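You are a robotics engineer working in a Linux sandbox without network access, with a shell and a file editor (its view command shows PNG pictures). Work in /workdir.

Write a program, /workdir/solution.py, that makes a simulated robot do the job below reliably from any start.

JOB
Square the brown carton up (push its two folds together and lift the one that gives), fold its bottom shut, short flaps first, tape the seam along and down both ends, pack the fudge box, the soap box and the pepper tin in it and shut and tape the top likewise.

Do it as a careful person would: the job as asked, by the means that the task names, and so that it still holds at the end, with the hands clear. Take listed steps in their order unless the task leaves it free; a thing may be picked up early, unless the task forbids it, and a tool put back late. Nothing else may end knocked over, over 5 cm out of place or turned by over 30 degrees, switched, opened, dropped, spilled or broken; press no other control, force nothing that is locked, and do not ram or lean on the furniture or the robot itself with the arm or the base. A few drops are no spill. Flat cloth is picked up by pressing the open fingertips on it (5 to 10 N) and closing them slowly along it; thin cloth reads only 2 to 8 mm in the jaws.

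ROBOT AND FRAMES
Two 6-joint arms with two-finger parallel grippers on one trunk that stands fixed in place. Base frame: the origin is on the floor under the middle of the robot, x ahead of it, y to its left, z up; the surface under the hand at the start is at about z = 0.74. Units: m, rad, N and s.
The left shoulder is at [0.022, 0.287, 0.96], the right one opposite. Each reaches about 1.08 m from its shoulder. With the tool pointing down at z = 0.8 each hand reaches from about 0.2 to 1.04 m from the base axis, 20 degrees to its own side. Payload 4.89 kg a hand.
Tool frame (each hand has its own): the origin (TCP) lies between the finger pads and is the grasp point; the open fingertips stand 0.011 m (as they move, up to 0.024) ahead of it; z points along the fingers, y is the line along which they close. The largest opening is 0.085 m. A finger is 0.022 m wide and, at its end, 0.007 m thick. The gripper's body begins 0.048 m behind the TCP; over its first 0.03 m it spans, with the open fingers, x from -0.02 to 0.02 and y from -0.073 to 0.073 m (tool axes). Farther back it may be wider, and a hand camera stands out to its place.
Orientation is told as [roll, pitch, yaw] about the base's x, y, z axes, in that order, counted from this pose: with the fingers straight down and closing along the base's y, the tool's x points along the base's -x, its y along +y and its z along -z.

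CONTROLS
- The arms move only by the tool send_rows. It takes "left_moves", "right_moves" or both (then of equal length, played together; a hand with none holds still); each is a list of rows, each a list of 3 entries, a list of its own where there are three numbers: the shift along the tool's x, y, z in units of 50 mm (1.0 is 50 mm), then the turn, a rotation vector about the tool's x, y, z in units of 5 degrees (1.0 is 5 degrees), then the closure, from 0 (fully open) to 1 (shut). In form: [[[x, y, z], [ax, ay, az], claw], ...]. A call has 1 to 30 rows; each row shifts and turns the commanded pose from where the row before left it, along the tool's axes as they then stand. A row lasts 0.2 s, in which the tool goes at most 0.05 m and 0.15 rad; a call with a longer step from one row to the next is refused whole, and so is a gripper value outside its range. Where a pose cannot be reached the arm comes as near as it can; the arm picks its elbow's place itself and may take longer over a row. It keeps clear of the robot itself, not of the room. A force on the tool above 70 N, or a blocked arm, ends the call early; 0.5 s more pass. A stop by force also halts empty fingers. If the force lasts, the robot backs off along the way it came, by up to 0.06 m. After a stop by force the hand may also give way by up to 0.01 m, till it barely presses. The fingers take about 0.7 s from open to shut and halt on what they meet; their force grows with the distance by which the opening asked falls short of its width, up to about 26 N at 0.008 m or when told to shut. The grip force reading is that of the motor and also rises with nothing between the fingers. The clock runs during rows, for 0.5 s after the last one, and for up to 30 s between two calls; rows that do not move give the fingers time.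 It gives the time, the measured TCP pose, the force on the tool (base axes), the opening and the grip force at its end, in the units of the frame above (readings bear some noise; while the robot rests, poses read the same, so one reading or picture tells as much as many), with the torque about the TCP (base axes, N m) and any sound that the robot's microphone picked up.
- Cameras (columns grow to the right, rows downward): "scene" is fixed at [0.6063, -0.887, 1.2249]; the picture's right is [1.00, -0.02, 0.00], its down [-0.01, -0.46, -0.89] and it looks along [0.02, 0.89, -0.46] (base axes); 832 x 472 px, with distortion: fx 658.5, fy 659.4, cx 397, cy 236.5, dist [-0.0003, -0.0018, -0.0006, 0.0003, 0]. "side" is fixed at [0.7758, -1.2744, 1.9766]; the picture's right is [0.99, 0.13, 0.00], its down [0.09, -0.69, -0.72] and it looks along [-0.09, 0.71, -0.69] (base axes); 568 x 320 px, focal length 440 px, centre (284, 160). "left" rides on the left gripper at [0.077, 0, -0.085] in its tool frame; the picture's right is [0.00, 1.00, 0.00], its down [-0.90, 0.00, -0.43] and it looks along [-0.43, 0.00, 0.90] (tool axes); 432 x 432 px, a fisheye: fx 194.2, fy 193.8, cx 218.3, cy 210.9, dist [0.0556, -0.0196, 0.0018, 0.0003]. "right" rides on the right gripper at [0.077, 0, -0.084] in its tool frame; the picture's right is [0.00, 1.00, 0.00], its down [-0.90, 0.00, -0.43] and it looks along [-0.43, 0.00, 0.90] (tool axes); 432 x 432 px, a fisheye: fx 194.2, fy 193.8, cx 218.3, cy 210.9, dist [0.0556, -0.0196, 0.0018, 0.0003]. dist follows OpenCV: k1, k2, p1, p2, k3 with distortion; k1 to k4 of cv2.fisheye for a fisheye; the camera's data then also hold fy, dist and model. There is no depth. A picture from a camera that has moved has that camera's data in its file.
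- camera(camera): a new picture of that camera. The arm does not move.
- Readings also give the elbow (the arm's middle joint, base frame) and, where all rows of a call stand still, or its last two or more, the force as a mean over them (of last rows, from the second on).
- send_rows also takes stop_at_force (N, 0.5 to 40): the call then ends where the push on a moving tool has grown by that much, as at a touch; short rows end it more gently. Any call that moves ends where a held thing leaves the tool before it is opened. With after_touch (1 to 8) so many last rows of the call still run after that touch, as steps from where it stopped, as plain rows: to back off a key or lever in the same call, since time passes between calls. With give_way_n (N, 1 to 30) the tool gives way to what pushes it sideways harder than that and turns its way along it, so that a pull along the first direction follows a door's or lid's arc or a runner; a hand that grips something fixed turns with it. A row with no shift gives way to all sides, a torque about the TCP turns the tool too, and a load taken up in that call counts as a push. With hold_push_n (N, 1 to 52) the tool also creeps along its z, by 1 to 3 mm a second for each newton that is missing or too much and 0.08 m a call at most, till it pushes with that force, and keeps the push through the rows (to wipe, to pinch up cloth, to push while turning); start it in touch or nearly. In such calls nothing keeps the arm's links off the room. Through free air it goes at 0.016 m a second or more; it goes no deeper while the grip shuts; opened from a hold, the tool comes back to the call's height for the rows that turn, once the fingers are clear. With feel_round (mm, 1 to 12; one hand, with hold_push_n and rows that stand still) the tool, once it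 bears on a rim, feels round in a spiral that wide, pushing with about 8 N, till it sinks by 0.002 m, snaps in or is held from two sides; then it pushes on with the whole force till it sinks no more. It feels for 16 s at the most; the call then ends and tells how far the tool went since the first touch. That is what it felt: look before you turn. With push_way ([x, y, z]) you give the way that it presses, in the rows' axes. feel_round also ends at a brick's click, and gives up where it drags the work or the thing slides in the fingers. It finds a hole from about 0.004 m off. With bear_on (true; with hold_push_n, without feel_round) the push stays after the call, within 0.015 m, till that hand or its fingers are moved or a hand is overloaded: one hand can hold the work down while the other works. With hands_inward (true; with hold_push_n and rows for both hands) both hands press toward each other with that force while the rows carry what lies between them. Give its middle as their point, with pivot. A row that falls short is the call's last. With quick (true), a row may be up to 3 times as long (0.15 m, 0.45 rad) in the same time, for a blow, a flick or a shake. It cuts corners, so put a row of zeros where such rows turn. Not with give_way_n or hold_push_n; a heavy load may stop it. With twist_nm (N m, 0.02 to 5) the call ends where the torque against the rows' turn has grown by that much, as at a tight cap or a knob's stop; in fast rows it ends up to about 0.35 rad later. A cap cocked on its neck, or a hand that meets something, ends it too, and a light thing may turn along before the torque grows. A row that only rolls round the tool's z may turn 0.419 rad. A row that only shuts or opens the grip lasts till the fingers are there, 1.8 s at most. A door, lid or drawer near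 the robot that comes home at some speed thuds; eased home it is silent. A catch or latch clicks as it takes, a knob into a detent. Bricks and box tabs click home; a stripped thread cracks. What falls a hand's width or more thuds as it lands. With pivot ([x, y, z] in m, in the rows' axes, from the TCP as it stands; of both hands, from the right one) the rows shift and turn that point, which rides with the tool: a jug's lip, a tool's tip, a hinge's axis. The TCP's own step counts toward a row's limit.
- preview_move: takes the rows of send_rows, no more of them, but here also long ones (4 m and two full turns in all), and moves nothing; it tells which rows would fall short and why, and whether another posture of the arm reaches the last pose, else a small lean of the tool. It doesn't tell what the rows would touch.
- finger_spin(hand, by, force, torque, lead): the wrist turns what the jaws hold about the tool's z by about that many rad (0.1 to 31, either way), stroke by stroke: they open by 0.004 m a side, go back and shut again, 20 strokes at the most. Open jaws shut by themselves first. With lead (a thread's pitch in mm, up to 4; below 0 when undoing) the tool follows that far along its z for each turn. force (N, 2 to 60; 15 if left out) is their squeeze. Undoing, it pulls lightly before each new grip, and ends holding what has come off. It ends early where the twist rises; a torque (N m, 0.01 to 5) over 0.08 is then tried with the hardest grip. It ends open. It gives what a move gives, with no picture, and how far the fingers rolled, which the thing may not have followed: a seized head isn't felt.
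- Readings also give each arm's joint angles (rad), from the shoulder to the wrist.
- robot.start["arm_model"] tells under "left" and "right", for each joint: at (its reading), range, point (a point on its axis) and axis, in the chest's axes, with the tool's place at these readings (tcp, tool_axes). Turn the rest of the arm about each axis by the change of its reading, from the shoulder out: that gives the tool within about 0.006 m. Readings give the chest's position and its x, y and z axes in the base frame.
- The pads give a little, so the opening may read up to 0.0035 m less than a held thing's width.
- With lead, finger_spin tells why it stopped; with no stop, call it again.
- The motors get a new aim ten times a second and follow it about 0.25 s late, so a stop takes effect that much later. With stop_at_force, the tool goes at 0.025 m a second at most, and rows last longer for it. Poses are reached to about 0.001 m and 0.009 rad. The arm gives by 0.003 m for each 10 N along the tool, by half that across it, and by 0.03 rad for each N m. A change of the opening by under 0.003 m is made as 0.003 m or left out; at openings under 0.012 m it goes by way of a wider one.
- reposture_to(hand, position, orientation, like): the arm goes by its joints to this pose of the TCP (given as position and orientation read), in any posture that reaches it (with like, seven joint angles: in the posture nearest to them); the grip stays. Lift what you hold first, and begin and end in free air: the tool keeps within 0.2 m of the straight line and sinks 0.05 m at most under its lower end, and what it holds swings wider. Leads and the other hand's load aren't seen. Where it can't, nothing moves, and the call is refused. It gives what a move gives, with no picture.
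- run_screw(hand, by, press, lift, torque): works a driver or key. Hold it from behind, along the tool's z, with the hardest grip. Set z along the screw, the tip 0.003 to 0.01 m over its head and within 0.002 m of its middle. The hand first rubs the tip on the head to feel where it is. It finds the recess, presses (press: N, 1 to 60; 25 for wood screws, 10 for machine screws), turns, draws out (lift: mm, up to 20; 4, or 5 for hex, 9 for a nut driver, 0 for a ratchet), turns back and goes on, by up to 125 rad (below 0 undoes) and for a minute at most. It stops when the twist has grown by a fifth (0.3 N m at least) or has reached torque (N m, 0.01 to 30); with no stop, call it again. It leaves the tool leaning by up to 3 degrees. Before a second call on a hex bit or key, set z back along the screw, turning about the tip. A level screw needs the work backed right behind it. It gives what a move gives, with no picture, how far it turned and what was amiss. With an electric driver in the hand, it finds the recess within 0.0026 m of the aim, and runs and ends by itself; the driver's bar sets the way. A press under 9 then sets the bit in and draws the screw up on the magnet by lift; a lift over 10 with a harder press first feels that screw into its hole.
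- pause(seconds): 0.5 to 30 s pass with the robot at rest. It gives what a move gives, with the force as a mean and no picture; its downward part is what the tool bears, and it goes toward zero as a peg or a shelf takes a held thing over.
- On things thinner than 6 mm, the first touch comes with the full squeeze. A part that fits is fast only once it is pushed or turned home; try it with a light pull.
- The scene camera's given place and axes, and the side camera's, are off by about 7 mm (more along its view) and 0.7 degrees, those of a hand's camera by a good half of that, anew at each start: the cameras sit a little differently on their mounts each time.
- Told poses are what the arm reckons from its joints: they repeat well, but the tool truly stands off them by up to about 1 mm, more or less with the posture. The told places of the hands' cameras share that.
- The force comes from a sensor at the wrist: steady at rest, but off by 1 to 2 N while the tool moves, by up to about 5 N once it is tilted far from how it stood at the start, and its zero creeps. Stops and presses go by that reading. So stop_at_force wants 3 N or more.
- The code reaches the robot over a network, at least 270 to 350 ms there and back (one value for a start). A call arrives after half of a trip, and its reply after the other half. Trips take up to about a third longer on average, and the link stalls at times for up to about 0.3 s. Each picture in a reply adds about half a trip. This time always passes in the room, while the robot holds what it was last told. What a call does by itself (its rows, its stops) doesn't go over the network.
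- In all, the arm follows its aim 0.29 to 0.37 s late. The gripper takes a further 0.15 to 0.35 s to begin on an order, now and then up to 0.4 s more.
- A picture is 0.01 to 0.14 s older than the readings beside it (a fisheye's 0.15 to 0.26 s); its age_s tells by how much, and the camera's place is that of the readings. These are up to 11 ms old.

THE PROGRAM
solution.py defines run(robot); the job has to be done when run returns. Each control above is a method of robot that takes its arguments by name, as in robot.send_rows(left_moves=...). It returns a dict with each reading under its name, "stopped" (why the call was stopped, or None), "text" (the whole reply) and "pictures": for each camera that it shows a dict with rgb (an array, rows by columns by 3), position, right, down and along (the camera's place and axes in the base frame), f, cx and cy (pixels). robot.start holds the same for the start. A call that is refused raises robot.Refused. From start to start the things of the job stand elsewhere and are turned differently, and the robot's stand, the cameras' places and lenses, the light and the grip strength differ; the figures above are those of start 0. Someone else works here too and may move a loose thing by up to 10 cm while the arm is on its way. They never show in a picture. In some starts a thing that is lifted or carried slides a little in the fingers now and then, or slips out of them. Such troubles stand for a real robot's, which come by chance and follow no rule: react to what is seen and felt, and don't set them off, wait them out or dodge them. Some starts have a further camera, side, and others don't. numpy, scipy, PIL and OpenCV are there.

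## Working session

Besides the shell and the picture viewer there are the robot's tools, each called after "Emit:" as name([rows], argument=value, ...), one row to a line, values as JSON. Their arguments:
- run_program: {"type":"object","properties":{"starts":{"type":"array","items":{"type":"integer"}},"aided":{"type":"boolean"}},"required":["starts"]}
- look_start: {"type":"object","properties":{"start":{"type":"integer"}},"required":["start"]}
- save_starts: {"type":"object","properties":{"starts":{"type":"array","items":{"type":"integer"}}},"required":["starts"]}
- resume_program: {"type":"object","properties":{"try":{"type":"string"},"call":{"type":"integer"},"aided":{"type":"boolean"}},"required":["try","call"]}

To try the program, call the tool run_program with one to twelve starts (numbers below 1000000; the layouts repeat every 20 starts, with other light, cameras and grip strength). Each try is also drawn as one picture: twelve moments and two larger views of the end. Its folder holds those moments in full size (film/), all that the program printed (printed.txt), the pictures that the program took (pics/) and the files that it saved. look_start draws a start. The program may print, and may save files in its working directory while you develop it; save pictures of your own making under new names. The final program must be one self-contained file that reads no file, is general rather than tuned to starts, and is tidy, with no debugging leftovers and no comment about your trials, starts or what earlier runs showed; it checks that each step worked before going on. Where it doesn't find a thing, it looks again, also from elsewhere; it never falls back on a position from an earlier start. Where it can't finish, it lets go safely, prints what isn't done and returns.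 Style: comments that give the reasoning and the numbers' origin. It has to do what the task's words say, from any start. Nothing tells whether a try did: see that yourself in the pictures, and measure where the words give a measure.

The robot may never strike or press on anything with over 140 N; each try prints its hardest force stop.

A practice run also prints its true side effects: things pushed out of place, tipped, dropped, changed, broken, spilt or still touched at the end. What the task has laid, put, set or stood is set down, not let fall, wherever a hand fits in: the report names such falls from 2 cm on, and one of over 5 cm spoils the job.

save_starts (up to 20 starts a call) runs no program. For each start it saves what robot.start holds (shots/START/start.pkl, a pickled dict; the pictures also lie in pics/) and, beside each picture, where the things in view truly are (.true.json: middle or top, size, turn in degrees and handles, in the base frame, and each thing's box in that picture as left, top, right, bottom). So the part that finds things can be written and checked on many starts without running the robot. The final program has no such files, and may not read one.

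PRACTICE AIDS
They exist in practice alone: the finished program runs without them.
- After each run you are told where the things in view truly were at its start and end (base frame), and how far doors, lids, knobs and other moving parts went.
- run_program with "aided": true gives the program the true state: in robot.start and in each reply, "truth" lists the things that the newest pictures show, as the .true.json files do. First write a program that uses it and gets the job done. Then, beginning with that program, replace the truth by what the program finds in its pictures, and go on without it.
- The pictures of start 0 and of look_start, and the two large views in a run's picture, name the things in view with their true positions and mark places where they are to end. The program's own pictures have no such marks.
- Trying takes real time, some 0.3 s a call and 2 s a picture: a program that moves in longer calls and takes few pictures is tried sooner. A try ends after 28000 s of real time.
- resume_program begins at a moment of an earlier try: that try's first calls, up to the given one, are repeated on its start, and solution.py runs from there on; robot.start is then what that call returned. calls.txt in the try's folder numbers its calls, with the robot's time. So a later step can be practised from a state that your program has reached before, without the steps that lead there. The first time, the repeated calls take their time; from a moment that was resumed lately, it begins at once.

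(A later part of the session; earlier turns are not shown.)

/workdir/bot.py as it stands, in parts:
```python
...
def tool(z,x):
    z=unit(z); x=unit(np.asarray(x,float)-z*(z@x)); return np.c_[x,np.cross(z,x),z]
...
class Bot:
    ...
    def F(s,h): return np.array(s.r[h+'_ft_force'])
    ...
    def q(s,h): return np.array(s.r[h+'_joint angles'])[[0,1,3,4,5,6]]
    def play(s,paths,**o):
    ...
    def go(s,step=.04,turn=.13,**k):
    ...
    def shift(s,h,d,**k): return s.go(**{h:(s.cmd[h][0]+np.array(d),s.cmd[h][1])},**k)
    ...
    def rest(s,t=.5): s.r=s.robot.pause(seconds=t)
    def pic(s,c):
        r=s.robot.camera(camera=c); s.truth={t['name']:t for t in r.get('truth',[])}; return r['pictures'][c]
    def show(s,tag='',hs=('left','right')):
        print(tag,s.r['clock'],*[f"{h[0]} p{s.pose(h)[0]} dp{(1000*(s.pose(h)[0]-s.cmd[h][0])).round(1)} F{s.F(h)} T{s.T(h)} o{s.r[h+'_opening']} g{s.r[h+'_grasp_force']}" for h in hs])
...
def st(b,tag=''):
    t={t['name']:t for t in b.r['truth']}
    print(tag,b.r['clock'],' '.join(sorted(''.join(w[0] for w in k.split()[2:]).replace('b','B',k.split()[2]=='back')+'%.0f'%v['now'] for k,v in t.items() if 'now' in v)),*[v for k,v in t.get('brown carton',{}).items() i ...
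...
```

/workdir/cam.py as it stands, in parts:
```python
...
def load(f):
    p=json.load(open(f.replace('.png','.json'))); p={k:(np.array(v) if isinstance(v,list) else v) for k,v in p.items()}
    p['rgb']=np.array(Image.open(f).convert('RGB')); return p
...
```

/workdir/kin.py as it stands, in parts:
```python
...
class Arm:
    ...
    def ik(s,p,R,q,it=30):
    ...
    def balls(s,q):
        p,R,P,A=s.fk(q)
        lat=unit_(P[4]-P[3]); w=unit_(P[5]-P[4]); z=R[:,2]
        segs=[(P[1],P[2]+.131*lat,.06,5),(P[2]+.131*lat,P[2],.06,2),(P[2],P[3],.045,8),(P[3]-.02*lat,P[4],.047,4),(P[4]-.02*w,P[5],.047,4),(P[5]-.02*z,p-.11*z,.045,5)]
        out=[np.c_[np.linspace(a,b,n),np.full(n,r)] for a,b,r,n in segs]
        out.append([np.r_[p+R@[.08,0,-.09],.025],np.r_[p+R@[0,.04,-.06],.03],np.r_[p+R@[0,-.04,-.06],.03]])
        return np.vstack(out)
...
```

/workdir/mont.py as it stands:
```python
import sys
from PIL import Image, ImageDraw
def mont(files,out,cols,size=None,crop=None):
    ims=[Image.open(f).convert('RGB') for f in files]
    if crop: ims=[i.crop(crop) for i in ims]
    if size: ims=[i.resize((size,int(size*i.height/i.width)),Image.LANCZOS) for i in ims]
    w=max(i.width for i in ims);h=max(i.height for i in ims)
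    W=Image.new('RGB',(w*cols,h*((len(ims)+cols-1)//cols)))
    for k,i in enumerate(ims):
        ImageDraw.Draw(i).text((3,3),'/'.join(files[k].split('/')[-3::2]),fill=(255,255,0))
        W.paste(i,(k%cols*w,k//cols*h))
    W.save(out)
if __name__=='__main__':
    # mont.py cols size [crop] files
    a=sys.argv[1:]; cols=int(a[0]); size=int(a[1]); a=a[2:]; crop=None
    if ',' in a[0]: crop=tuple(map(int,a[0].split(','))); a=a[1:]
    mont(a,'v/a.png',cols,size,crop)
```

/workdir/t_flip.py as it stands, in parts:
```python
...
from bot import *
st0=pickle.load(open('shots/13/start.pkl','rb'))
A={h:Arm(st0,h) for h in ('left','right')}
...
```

View /workdir/v/a.png

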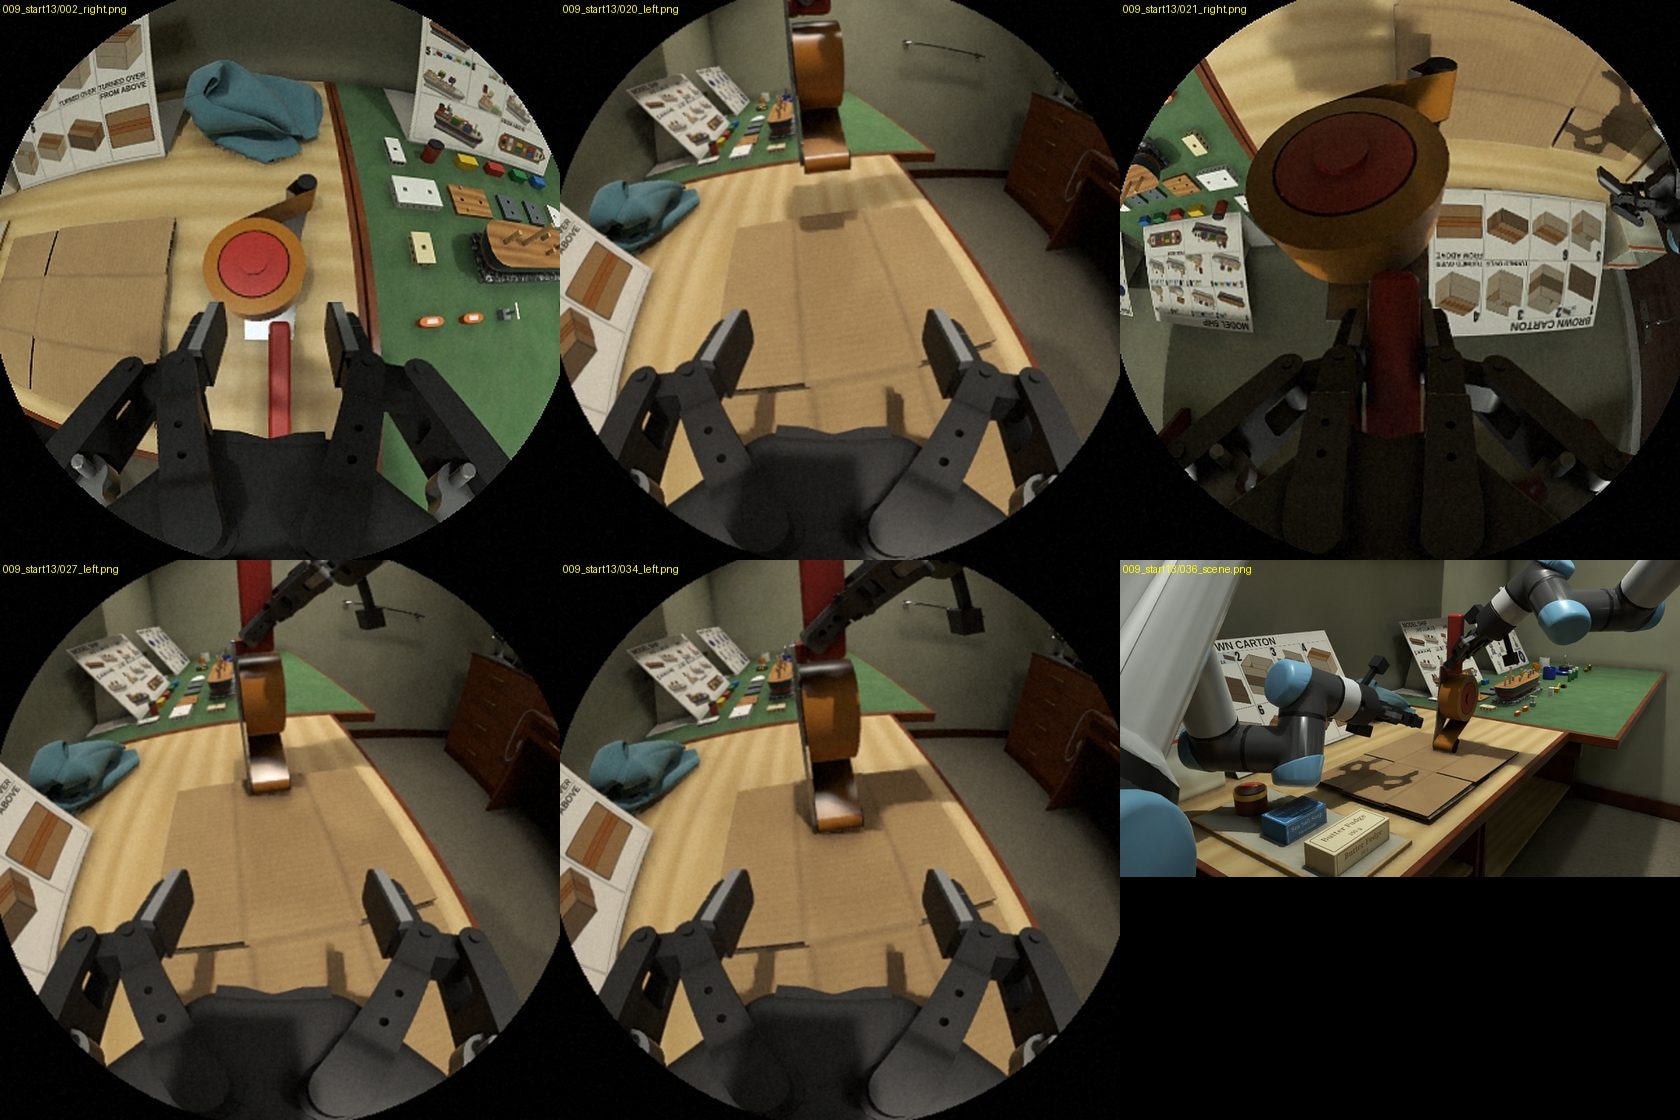

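View /workdir/v/g3.png

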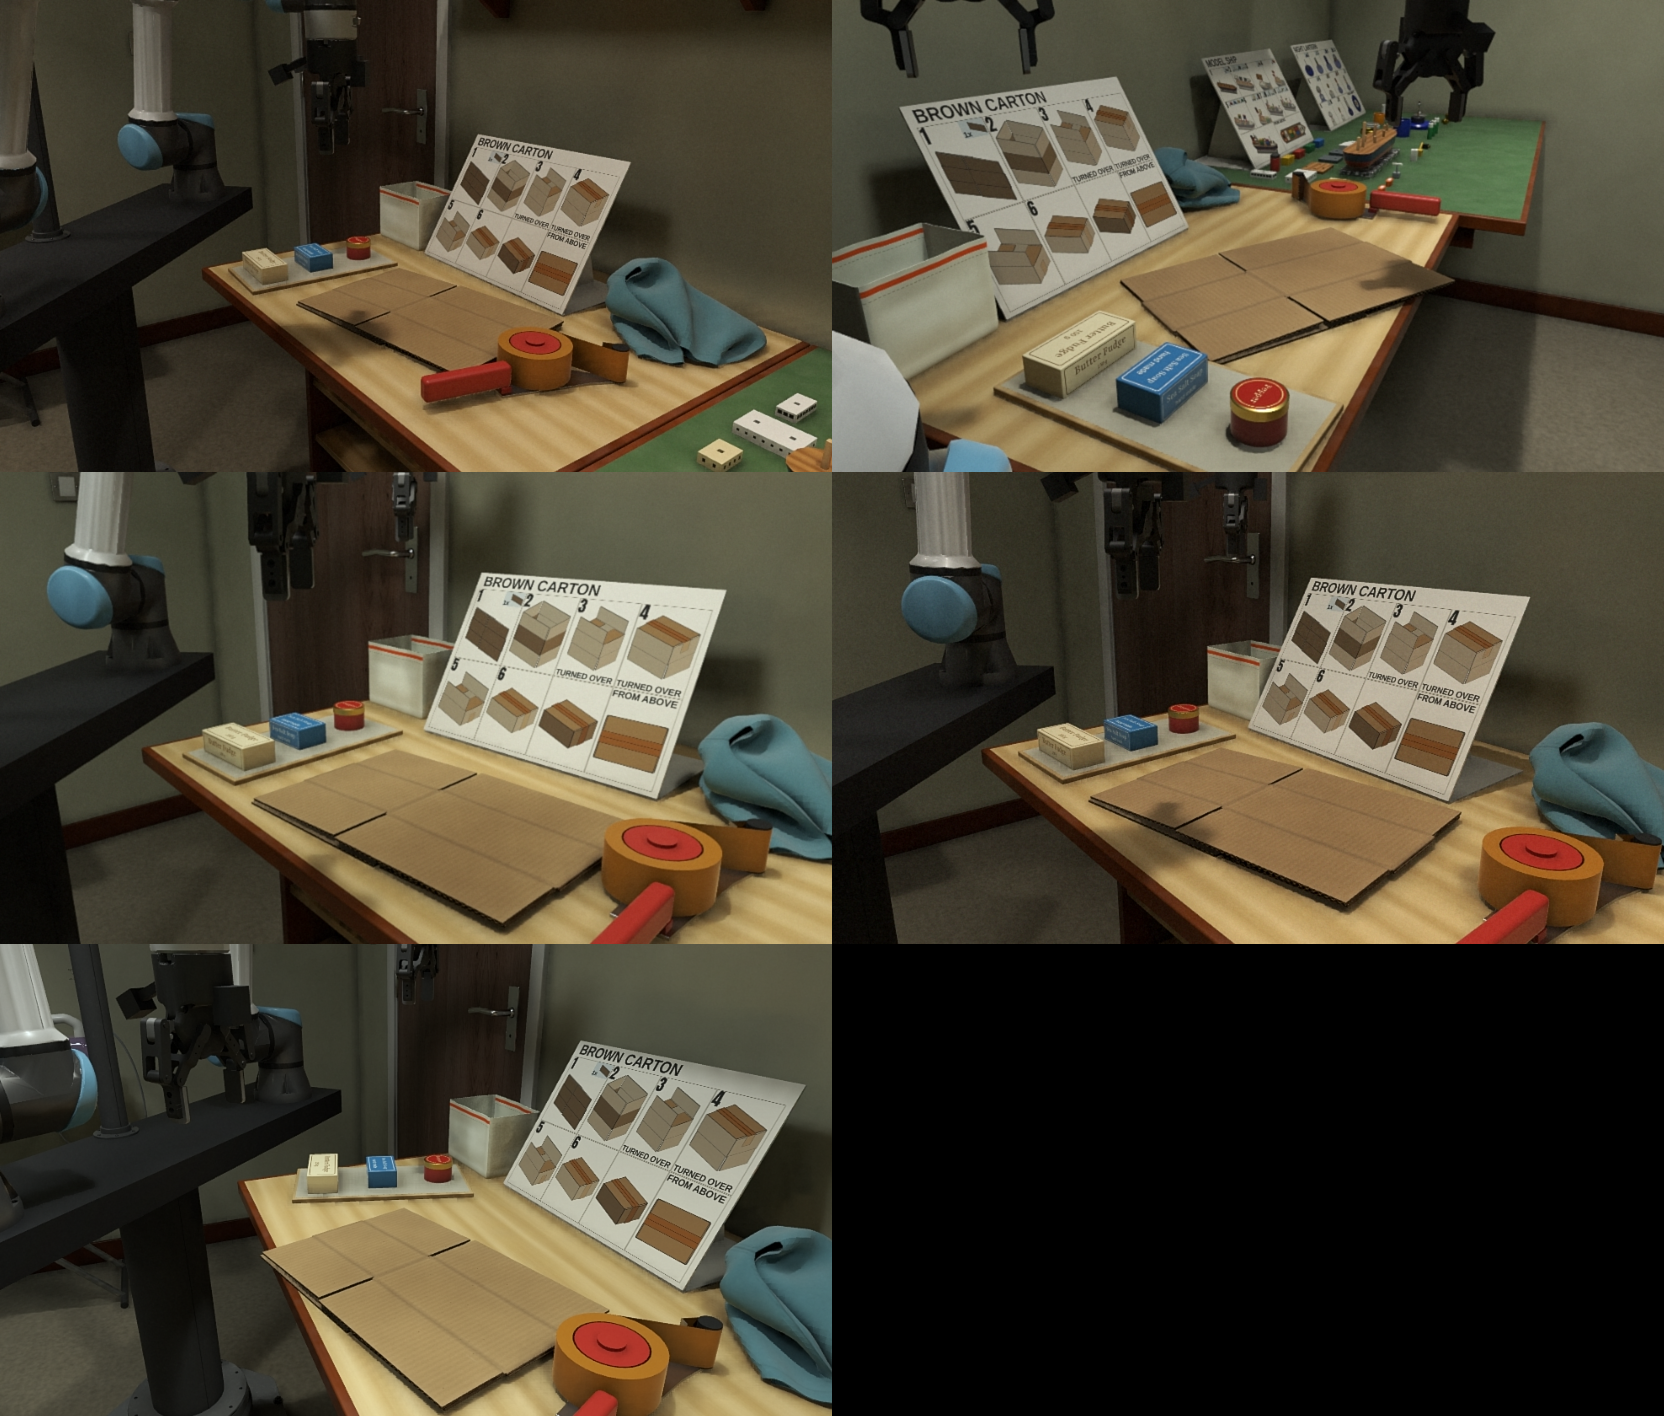

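```bash
cd /workdir; cat > solution.py <<'E'
import sys; sys.path.insert(0,'/workdir')
from bot import *
def run(robot):
    b=Bot(robot)
    a=np.radians(-45); X=np.array([np.cos(a),np.sin(a),0]); Y=np.cross(Z,X)
    b.pic('side')
    b.rest(12); st(b,'held')
    t={t['name']:t for t in b.r['truth']}
    C=(np.array(t['brown carton left wall']['centre'])+t['brown carton right wall']['centre'])/2
    print(C)
    b.go(**{h:(b.cmd[h][0]+.06*Z,b.cmd[h][1]) for h in b.cmd},step=.008); st(b,'up')
    b.go(**{h:(b.cmd[h][0]+.14*Z,b.cmd[h][1]) for h in b.cmd}); st(b,'up')
    def fl(ph,r=.06,dz=0,out=0):
        o={}; p=np.radians(ph); be=np.radians(25)
        for h,sg in (('left',1),('right',-1)):
            e=C+sg*Y*(.0868-r*np.sin(p)+.002*np.cos(p)+out)+Z*(.0505+r*np.cos(p)+.002*np.sin(p)+dz)
            R=tool(-Z*np.cos(be)-sg*Y*np.sin(be),sg*Y)
            # the tip's inner edge leads, its outer (lower) edge takes over near 65 deg
            k=np.clip((ph-65)/10,-1,1)
            o[h]=(e-R@[.011*k,0,.0212]-0*Z,R,.45)
        return o
    def sw(a0,a1):
        L=[fl(a) for a in np.linspace(a0,a1,int(abs(a1-a0)/5)+2)[1:]]
        b.play({h:[l[h] for l in L] for h in L[0]}); st(b,a1)
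    b.go(left=(C+.25*Z-.15*X+.15*Y,fl(0)['left'][1]),right=(C+.25*Z+.05*X-.15*Y,fl(0)['right'][1]))
    b.go(**fl(-15,dz=.08)); b.go(**fl(-15),step=.02); print(b.q('left'),b.q('right'))
    b.pic('side')
    sw(-15,45); sw(45,80); sw(80,90); b.pic('side'); b.pic('scene'); b.rest(12); st(b,'held'); sw(90,60); sw(60,30)
    b.go(**fl(30,dz=.1,out=.05))
    st(b,'free'); b.pic('scene')
    R=tool(-Z,-X)
    b.go(right=(C+.25*Z+.25*X-.15*Y,tool(-Z,Y)),left=(C+.2*Z-.04*X,R,0))
    b.pic('left'); st(b,'over')
    b.go(left=(C+(.0525+.011+.02)*Z-.04*X,R,0),step=.01); st(b,'20')
    for k in range(6):
        b.shift('left',-.004*Z,step=.002); st(b,k); b.show('',['left'])
    b.pic('scene'); b.pic('left')
E
```

```text
(no output)
```

Emit:
resume_program(try="012_start13", call=57, aided=true)

```text
start 13: the program crashed; ended at 168 s after 11 calls; force stops 2, the hardest at 80 N; side effects: carton back bottom is still touched; carton front bottom is still touched; picture: runs/013_start13/film.png
truly, at the start (base frame, m): brown carton middle [0.633, -0.018, 0.742], turned -45.0 degrees; fudge box middle [0.385, 0.103, 0.767], turned -45.0 degrees; brown carton inside top [0.601, -0.049, 0.828], turned -45.0 degrees; soap box middle [0.463, 0.18, 0.766], turned -45.0 degrees; pepper tin middle [0.541, 0.258, 0.768], turned -45.0 degrees; brown carton back bottom flap middle [0.687, -0.204, 0.752], turned to 0.0 degrees (shut 90.0, open 0.0); brown carton right bottom flap middle [0.714, -0.226, 0.745], turned to -0.0 degrees (shut 90.0, open 0.0); brown carton back wall middle [0.753, -0.138, 0.752], turned to 178.0 degrees (shut 90.0, open 0.0); open gear bag middle [0.654, 0.421, 0.794]; brown carton back top flap middle [0.819, -0.071, 0.752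], turned to 0.0 degrees (shut 90.0, open 0.0); brown carton front bottom flap middle [0.567, -0.084, 0.742], turned to 0.0 degrees (shut 90.0, open 0.0); narrow board middle [0.463, 0.18, 0.744], turned -45.0 degrees; brown carton left bottom flap middle [0.544, -0.056, 0.749], turned to 0.0 degrees (shut 90.0, open 0.0); red tape gun middle [0.936, -0.301, 0.769], turned 45.0 degrees; brown carton left wall middle [0.608, 0.007, 0.749], turned to 2.0 degrees (shut 90.0, open 0.0); brown carton front top flap middle [0.699, 0.049, 0.742], turned to 0.0 degrees (shut 90.0, open 0.0)
truly, at the end (base frame, m): brown carton middle [0.607, -0.095, 0.876], turned -45.0 degrees; fudge box middle [0.385, 0.103, 0.767], turned -45.0 degrees; brown carton inside top [0.667, -0.033, 0.921], turned -45.0 degrees; soap box middle [0.463, 0.18, 0.766], turned -45.0 degrees; pepper tin middle [0.541, 0.258, 0.768], turned -45.0 degrees; brown carton front bottom flap middle [0.613, -0.088, 0.969], turned to 12.4 degrees (shut 90.0, open 0.0); brown carton back bottom flap middle [0.722, 0.023, 0.969], turned to 12.1 degrees (shut 90.0, open 0.0); brown carton back wall middle [0.728, 0.029, 0.876], turned to 90.1 degrees (shut 90.0, open 0.0); brown carton left bottom flap middle [0.611, 0.023, 0.932], turned to 78.6 degrees (shut 90.0, open 0.0); brown carton right bottom flap middle [0.724, -0.089, 0.932], turned to 78.7 degrees (shut 90.0, open 0.0); brown carton left wall middle [0.581, 0.053, 0.876], turned to 89.9 degrees (shut 90.0, open 0.0); brown carton right wall middle [0.754, -0.118, 0.876], turned to 89.9 degrees (shut 90.0, open 0.0); brown carton front top flap middle [0.605, -0.096, 0.783], turned to -2.5 degrees (shut 90.0, open 0.0); brown carton back top flap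 middle [0.726, 0.027, 0.783], turned to 3.7 degrees (shut 90.0, open 0.0); brown carton left top flap middle [0.581, 0.053, 0.786], turned to -0.0 degrees (shut 90.0, open 0.0); brown carton right top flap middle [0.754, -0.118, 0.786], turned to -0.0 degrees (shut 90.0, open 0.0)
truly, parts that move: brown carton back bottom flap turns from 90 (shut) to 0 (open) degrees: 0 at the start, 0 to 12.4 on the way, 12.1 at the end; brown carton right bottom flap turns from 90 (shut) to 0 (open) degrees: -0 at the start, -0 to 129.4 on the way, 78.7 at the end; brown carton back wall turns from 90 (shut) to 0 (open) degrees: 178 at the start, 45 to 178 on the way, 90.1 at the end; brown carton back top flap turns from 90 (shut) to 0 (open) degrees: 0 at the start, 0 to 3.7 on the way, 3.7 at the end; brown carton front bottom flap turns from 90 (shut) to 0 (open) degrees: 0 at the start, 0 to 12.4 on the way, 12.4 at the end; brown carton left bottom flap turns from 90 (shut) to 0 (open) degrees: 0 at the start, 0 to 128.6 on the way, 78.6 at the end; brown carton left wall turns from 90 (shut) to 0 (open) degrees: 2 at the start, 2 to 135 on the way, 89.9 at the end; brown carton front top flap turns from 90 (shut) to 0 (open) degrees: 0 at the start, -2.5 to 0.4 on the way, -2.5 at the end
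held 150.7 Bbf0 Btf0 Bw90 fbf0 ftf0 lbf129 ltf-0 lw90 rbf129 rtf-0 rw90 [0.6, -0.1, 0.876] -45.0 90 FL [ 1.6 -2.2  1. ] FR [-1.5  1.7  1.3]
[ 0.6615 -0.038   0.876 ]
up 153.3 Bbf0 Btf0 Bw90 fbf0 ftf0 lbf78 ltf-0 lw90 rbf78 rtf-0 rw90 [0.6, -0.1, 0.876] -45.0 90 FL [ 0.  -0.3 -0.1] FR [-0.1  0.5 -0.2]
up 155.1 Bbf0 Btf0 Bw90 fbf0 ftf0 lbf78 ltf-0 lw90 rbf78 rtf-0 rw90 [0.6, -0.1, 0.876] -45.0 90 FL [-0.4  0.2 -0.4] FR [-0.1  0.5 -0.2]
  ! 158.0 ['the left forearm leant on something, up to 35 N', 'stopped in row 11 (left hand): the arm was blocked (forearm on something outside); the commanded pose is now the measured one']
  ! 159.1 ['the left forearm leant on something, up to 60 N', 'stopped in row 2 (left hand): the arm was blocked; the commanded pose is now the measured one']
  ! 162.0 ['the left forearm leant on something, up to 7 N']
[ 0.209  0.843  0.73   1.323  1.21  -2.192] [ 0.194  0.108  1.998  2.475  1.333 -0.548]
  ! 165.9 ['stopped in row 13 (right hand): the force on the tool passed its limit at 76 N (the readings are from after the stop); the command']
45 165.9 Bbf12 Btf2 Bw90 fbf12 ftf-2 lbf78 ltf-0 lw90 rbf79 rtf-0 rw90 [0.604, -0.096, 0.876] -45.0 90 FL [4.3 4.8 1.2] FR [-5.5 -5.1  2.9]
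  ! 167.2 ['stopped in row 3 (right hand): the force on the tool passed its limit at 80 N (the readings are from after the stop); the commande']
80 167.2 Bbf12 Btf3 Bw90 fbf12 ftf-2 lbf78 ltf-0 lw90 rbf79 rtf-0 rw90 [0.606, -0.095, 0.876] -45.0 90 FL [5.  5.7 0.8] FR [-7.4 -5.1  4.5]
Traceback (most recent call last):
  File "solution.py", line 28, in run
    sw(-15,45); sw(45,80); sw(80,90); b.pic('side'); b.pic('scene'); b.rest(12); st(b,'held'); sw(90,60); sw(60,30)
                           ~~^^^^^^^
  File "solution.py", line 24, in sw
    b.play({h:[l[h] for l in L] for h in L[0]}); st(b,a1)
    ~~~~~~^^^^^^^^^^^^^^^^^^^^^^^^^^^^^^^^^^^^^
  File "/workdir/bot.py", line 31, in play
    s.r=s.robot.send_rows(**a,**o)
        ~~~~~~~~~~~~~~~~~^^^^^^^^^
Refused: row 1 steps farther than a row can; nothing moved
```

```bash
cd /workdir; ls runs/013_start13/pics runs/013_start13/film; python mont.py 2 700 runs/013_start13/pics/*side.png runs/013_start13/film/1[01]*
```

```text
runs/013_start13/film:
00_25s.png
01_37s.png
02_44s.png
03_55s.png
04_80s.png
05_87s.png
06_99s.png
07_105s.png
08_118s.png
09_134s.png
10_151s.png
11_168s.png

runs/013_start13/pics:
079_side.json
079_side.png
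080_side.json
080_side.png
089_side.json
089_side.png
```

View /workdir/v/a.png

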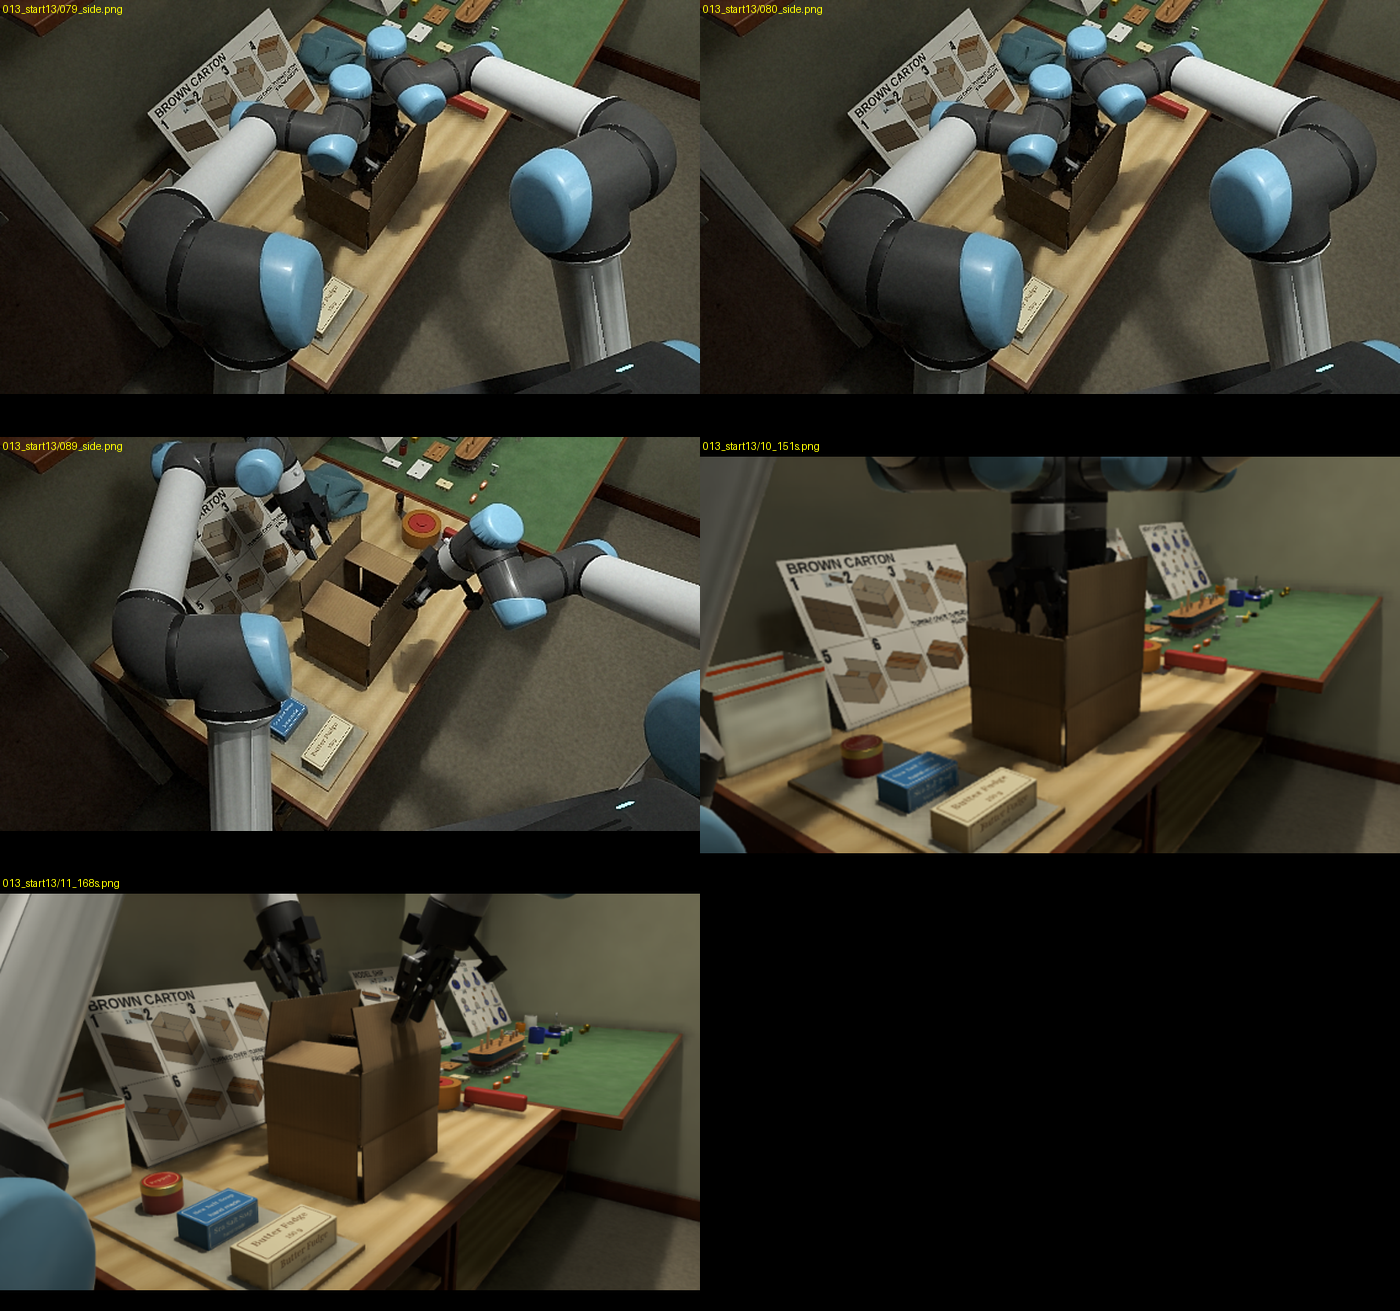

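```bash
cd /workdir; tail -14 runs/013_start13/calls.txt; cat > solution.py <<'E'
import sys; sys.path.insert(0,'/workdir')
from bot import *
def run(robot):
    b=Bot(robot)
    a=np.radians(-45); X=np.array([np.cos(a),np.sin(a),0]); Y=np.cross(Z,X)
    b.pic('side'); b.rest()
    t={t['name']:t for t in b.r['truth']}
    C=(np.array(t['brown carton left wall']['centre'])+t['brown carton right wall']['centre'])/2
    def fl(ph,r=.062,dz=0):
        o={}; p=np.radians(ph)
        for h,sg in (('left',-1),('right',1)):
            e=C+sg*X*(.1218-r*np.sin(p)+.002*np.cos(p))+Z*(.0465+r*np.cos(p)+.002*np.sin(p))
            o[h]=(e+sg*X*.011*np.clip((90-ph)/10,-1,1)+(.0212+dz)*Z,tool(-Z,sg*X),.45)
        return o
    def sw(a0,a1):
        L=[fl(a) for a in np.linspace(a0,a1,int(abs(a1-a0)/6)+2)[1:]]
        b.play({h:[l[h] for l in L] for h in L[0]}); st(b,a1)
    def test():
        c=dict(b.cmd)
        b.go(**{h:(fl(100)[h][0]+.04*Z,c[h][1]) for h in c},step=.015); st(b,'up')
        b.go(**fl(100),step=.02)
    b.rest(27); test()
    sw(100,130); b.rest(30); test()
    sw(100,130); sw(130,136); sw(136,142)
    if abs(b.F('left')).max()<12: sw(142,150)
    if abs(b.F('left')).max()<12: sw(150,158)
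    test()
E
```

```text
54 133.8 s send_rows
55 135.4 s send_rows
56 137.0 s send_rows
57 137.3 s camera
58 137.8 s camera
59 150.7 s pause
60 153.3 s send_rows
61 155.1 s send_rows
62 158.0 s send_rows
63 159.1 s send_rows
64 162.0 s send_rows
65 162.3 s camera
66 165.9 s send_rows
67 167.2 s send_rows
```

Emit:
resume_program(try="012_start13", call=57, aided=true)

```text
start 13: the program ran to its end; ended at 219 s after 16 calls; force stops 0; side effects: carton left bottom is still touched; carton right bottom is still touched; picture: runs/014_start13/film.png
truly, at the start (base frame, m): brown carton middle [0.633, -0.018, 0.742], turned -45.0 degrees; fudge box middle [0.385, 0.103, 0.767], turned -45.0 degrees; brown carton inside top [0.601, -0.049, 0.828], turned -45.0 degrees; soap box middle [0.463, 0.18, 0.766], turned -45.0 degrees; pepper tin middle [0.541, 0.258, 0.768], turned -45.0 degrees; brown carton back bottom flap middle [0.687, -0.204, 0.752], turned to 0.0 degrees (shut 90.0, open 0.0); brown carton right bottom flap middle [0.714, -0.226, 0.745], turned to -0.0 degrees (shut 90.0, open 0.0); brown carton back wall middle [0.753, -0.138, 0.752], turned to 178.0 degrees (shut 90.0, open 0.0); open gear bag middle [0.654, 0.421, 0.794]; brown carton back top flap middle [0.819, -0.071, 0.752], turned to 0.0 degrees (shut 90.0, open 0.0); brown carton front bottom flap middle [0.567, -0.084, 0.742], turned to 0.0 degrees (shut 90.0, open 0.0); narrow board middle [0.463, 0.18, 0.744], turned -45.0 degrees; brown carton left bottom flap middle [0.544, -0.056, 0.749], turned to 0.0 degrees (shut 90.0, open 0.0); red tape gun middle [0.936, -0.301, 0.769], turned 45.0 degrees; brown carton left wall middle [0.608, 0.007, 0.749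], turned to 2.0 degrees (shut 90.0, open 0.0); brown carton front top flap middle [0.699, 0.049, 0.742], turned to 0.0 degrees (shut 90.0, open 0.0)
truly, at the end (base frame, m): brown carton middle [0.601, -0.101, 0.876], turned -45.0 degrees; fudge box middle [0.385, 0.103, 0.767], turned -45.0 degrees; brown carton inside top [0.661, -0.039, 0.921], turned -45.0 degrees; soap box middle [0.463, 0.18, 0.766], turned -45.0 degrees; pepper tin middle [0.541, 0.258, 0.768], turned -45.0 degrees; brown carton right bottom flap middle [0.718, -0.095, 0.915], turned to 100.7 degrees (shut 90.0, open 0.0); brown carton left bottom flap middle [0.605, 0.016, 0.916], turned to 99.9 degrees (shut 90.0, open 0.0); brown carton right wall middle [0.749, -0.125, 0.876], turned to 89.6 degrees (shut 90.0, open 0.0); brown carton left wall middle [0.575, 0.046, 0.876], turned to 89.6 degrees (shut 90.0, open 0.0); brown carton back bottom flap middle [0.723, 0.022, 0.97], turned to 0.0 degrees (shut 90.0, open 0.0); brown carton front bottom flap middle [0.601, -0.101, 0.97], turned to 0.0 degrees (shut 90.0, open 0.0); brown carton back wall middle [0.723, 0.022, 0.876], turned to 90.4 degrees (shut 90.0, open 0.0); brown carton right top flap middle [0.749, -0.125, 0.787], turned to -0.0 degrees (shut 90.0, open 0.0); brown carton left top flap middle [0.575, 0.046, 0.787], turned to -0.0 degrees (shut 90.0, open 0.0); brown carton back top flap middle [0.723, 0.022, 0.783], turned to 0.2 degrees (shut 90.0, open 0.0); brown carton front top flap middle [0.601, -0.101, 0.783], turned to 0.6 degrees (shut 90.0, open 0.0)
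truly, parts that move: brown carton back bottom flap turns from 90 (shut) to 0 (open) degrees: 0 at the start, 0 to 0 on the way, 0 at the end; brown carton right bottom flap turns from 90 (shut) to 0 (open) degrees: -0 at the start, -0 to 158.3 on the way, 100.7 at the end; brown carton back wall turns from 90 (shut) to 0 (open) degrees: 178 at the start, 90.2 to 178 on the way, 90.4 at the end; brown carton back top flap turns from 90 (shut) to 0 (open) degrees: 0 at the start, 0 to 0.3 on the way, 0.2 at the end; brown carton front bottom flap turns from 90 (shut) to 0 (open) degrees: 0 at the start, 0 to 0 on the way, 0 at the end; brown carton left bottom flap turns from 90 (shut) to 0 (open) degrees: 0 at the start, 0 to 159.2 on the way, 99.9 at the end; brown carton left wall turns from 90 (shut) to 0 (open) degrees: 2 at the start, 2 to 89.8 on the way, 89.6 at the end; brown carton front top flap turns from 90 (shut) to 0 (open) degrees: 0 at the start, 0 to 0.6 on the way, 0.6 at the end
up 169.0 Bbf0 Btf0 Bw90 fbf0 ftf0 lbf78 ltf-0 lw90 rbf78 rtf-0 rw90 [0.6, -0.1, 0.876] -45.0 90 FL [-6.2  6.2  1.1] FR [ 6.3 -5.9 -1.3]
130 172.8 Bbf0 Btf0 Bw90 fbf0 ftf0 lbf130 ltf-0 lw90 rbf131 rtf-0 rw90 [0.6, -0.1, 0.876] -45.0 90 FL [ 1.5 -1.8  1.7] FR [0.2 1.6 2.4]
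up 205.6 Bbf0 Btf0 Bw90 fbf0 ftf0 lbf79 ltf-0 lw90 rbf80 rtf-0 rw90 [0.601, -0.101, 0.876] -45.0 90 FL [-6.   5.6  0.2] FR [ 6.2 -5.  -1.2]
130 209.3 Bbf0 Btf0 Bw90 fbf0 ftf0 lbf131 ltf-0 lw90 rbf131 rtf-0 rw90 [0.601, -0.101, 0.876] -45.0 90 FL [ 1.9 -1.5  1.9] FR [0.4 1.3 2.4]
136 210.7 Bbf0 Btf0 Bw90 fbf0 ftf0 lbf137 ltf-0 lw90 rbf137 rtf-0 rw90 [0.601, -0.101, 0.876] -45.0 90 FL [ 1.3 -1.1  2.2] FR [-0.9  0.8  2. ]
142 212.1 Bbf0 Btf0 Bw90 fbf0 ftf0 lbf143 ltf-0 lw90 rbf142 rtf-0 rw90 [0.601, -0.101, 0.876] -45.0 90 FL [ 0.7 -1.6  2.5] FR [-1.   2.5  1.2]
150 213.4 Bbf0 Btf0 Bw90 fbf0 ftf0 lbf151 ltf-0 lw90 rbf150 rtf-0 rw90 [0.601, -0.101, 0.876] -45.0 90 FL [ 1.  -1.1  2.7] FR [-1.7  0.9  2.2]
158 214.8 Bbf0 Btf0 Bw90 fbf0 ftf1 lbf159 ltf-0 lw90 rbf158 rtf-0 rw90 [0.601, -0.101, 0.876] -45.0 90 FL [ 0.9 -2.6  1.1] FR [-1.2  2.2  0.8]
up 217.2 Bbf0 Btf0 Bw90 fbf0 ftf1 lbf91 ltf-0 lw90 rbf91 rtf-0 rw90 [0.601, -0.101, 0.876] -45.0 90 FL [-5.8  4.8 -0.5] FR [ 6.1 -5.3 -0.3]
```

```bash
cd /workdir
cat > t1.py <<'E'
import pickle,numpy as np
from bot import *
S=pickle.load(open('shots/13/start.pkl','rb'))
A=Arm(S,'left')
a=np.radians(-45); X=np.array([np.cos(a),np.sin(a),0]); Y=np.cross(Z,X)
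q=np.array([0.209,0.843,0.73,1.323,1.21,-2.192])
def rep(q):
    B=A.balls(q); k=np.argmax(B[:,:3]@Y+B[:,3]); print('s,t,z',B[k,:3]@X,B[k,:3]@Y+B[k,3],B[k,2], 'maxz',(B[:,2]+B[:,3]).max())
rep(q)
C=np.array([0.6615,-0.038,0.876]); be=np.radians(25)
R=tool(-Z*np.cos(be)-Y*np.sin(be),Y)
for d in (0,.03,.06):
    q2,e=A.ik(C+.25*Z-.15*X+(.15-d)*Y,R,q); print(e); rep(q2)
E
python t1.py; python mont.py 3 600 shots/{13,0,1,2,3,4,5,6,7}/pics/000_side.png 2>&1 | tail -1; ls shots/*/pics/000_side.png
```

```text
s,t,z 0.333213405345445 0.7838704691143414 1.241748488620919 maxz 1.3049541036572552
3.410322131229031e-05
s,t,z 0.1754251648448046 0.7864367055470484 1.3750468742771245 maxz 1.4389413360569916
3.772118958483574e-05
s,t,z 0.1768285045060274 0.7619035941016763 1.3740017910170206 maxz 1.437747915659406
5.591296454720588e-05
s,t,z 0.17848221070918244 0.7375976332278213 1.3728551207224169 maxz 1.4364389452866757
shots/0/pics/000_side.png
shots/1/pics/000_side.png
shots/10/pics/000_side.png
shots/11/pics/000_side.png
shots/12/pics/000_side.png
shots/13/pics/000_side.png
shots/14/pics/000_side.png
shots/15/pics/000_side.png
shots/16/pics/000_side.png
shots/17/pics/000_side.png
shots/18/pics/000_side.png
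shots/19/pics/000_side.png
shots/2/pics/000_side.png
shots/3/pics/000_side.png
shots/4/pics/000_side.png
shots/5/pics/000_side.png
shots/6/pics/000_side.png
shots/7/pics/000_side.png
shots/8/pics/000_side.png
shots/9/pics/000_side.png
```

View /workdir/v/a.png

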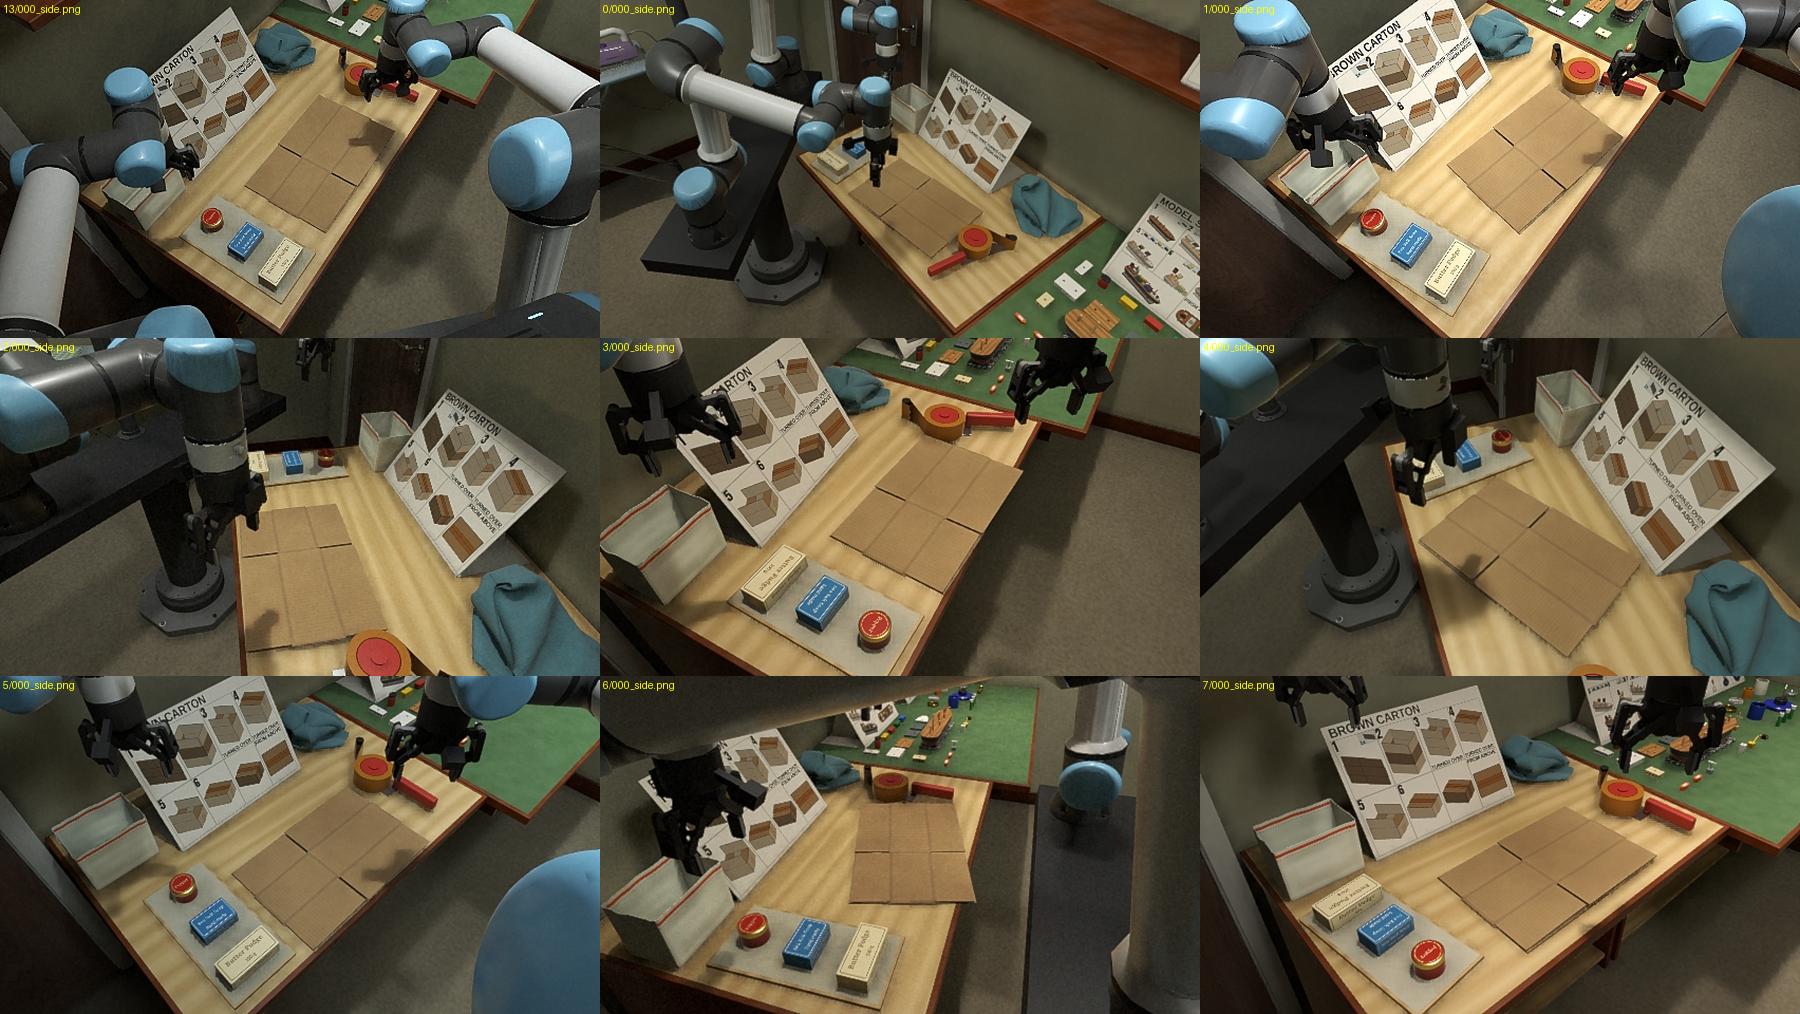

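```bash
cd /workdir; python - <<'E'
from PIL import Image
ims=[Image.open(f'shots/{k}/pics/000_side.png').resize((1136,640),Image.LANCZOS) for k in (0,13)]
W=Image.new('RGB',(1136,1280)); W.paste(ims[0],(0,0)); W.paste(ims[1],(0,640)); W.save('v/a.png')
E
python mont.py 4 450 shots/{8,9,10,11,12,14,15,16,17,18,19}/pics/000_side.png; cp v/a.png v/b.png; python - <<'E'
from PIL import Image
ims=[Image.open(f'/workdir/shots/{k}/pics/000_side.png').resize((1136,640),Image.LANCZOS) for k in (0,13)]
W=Image.new('RGB',(1136,1280)); W.paste(ims[0],(0,0)); W.paste(ims[1],(0,640)); W.save('/workdir/v/a.png')
E
```

```text
(no output)
```

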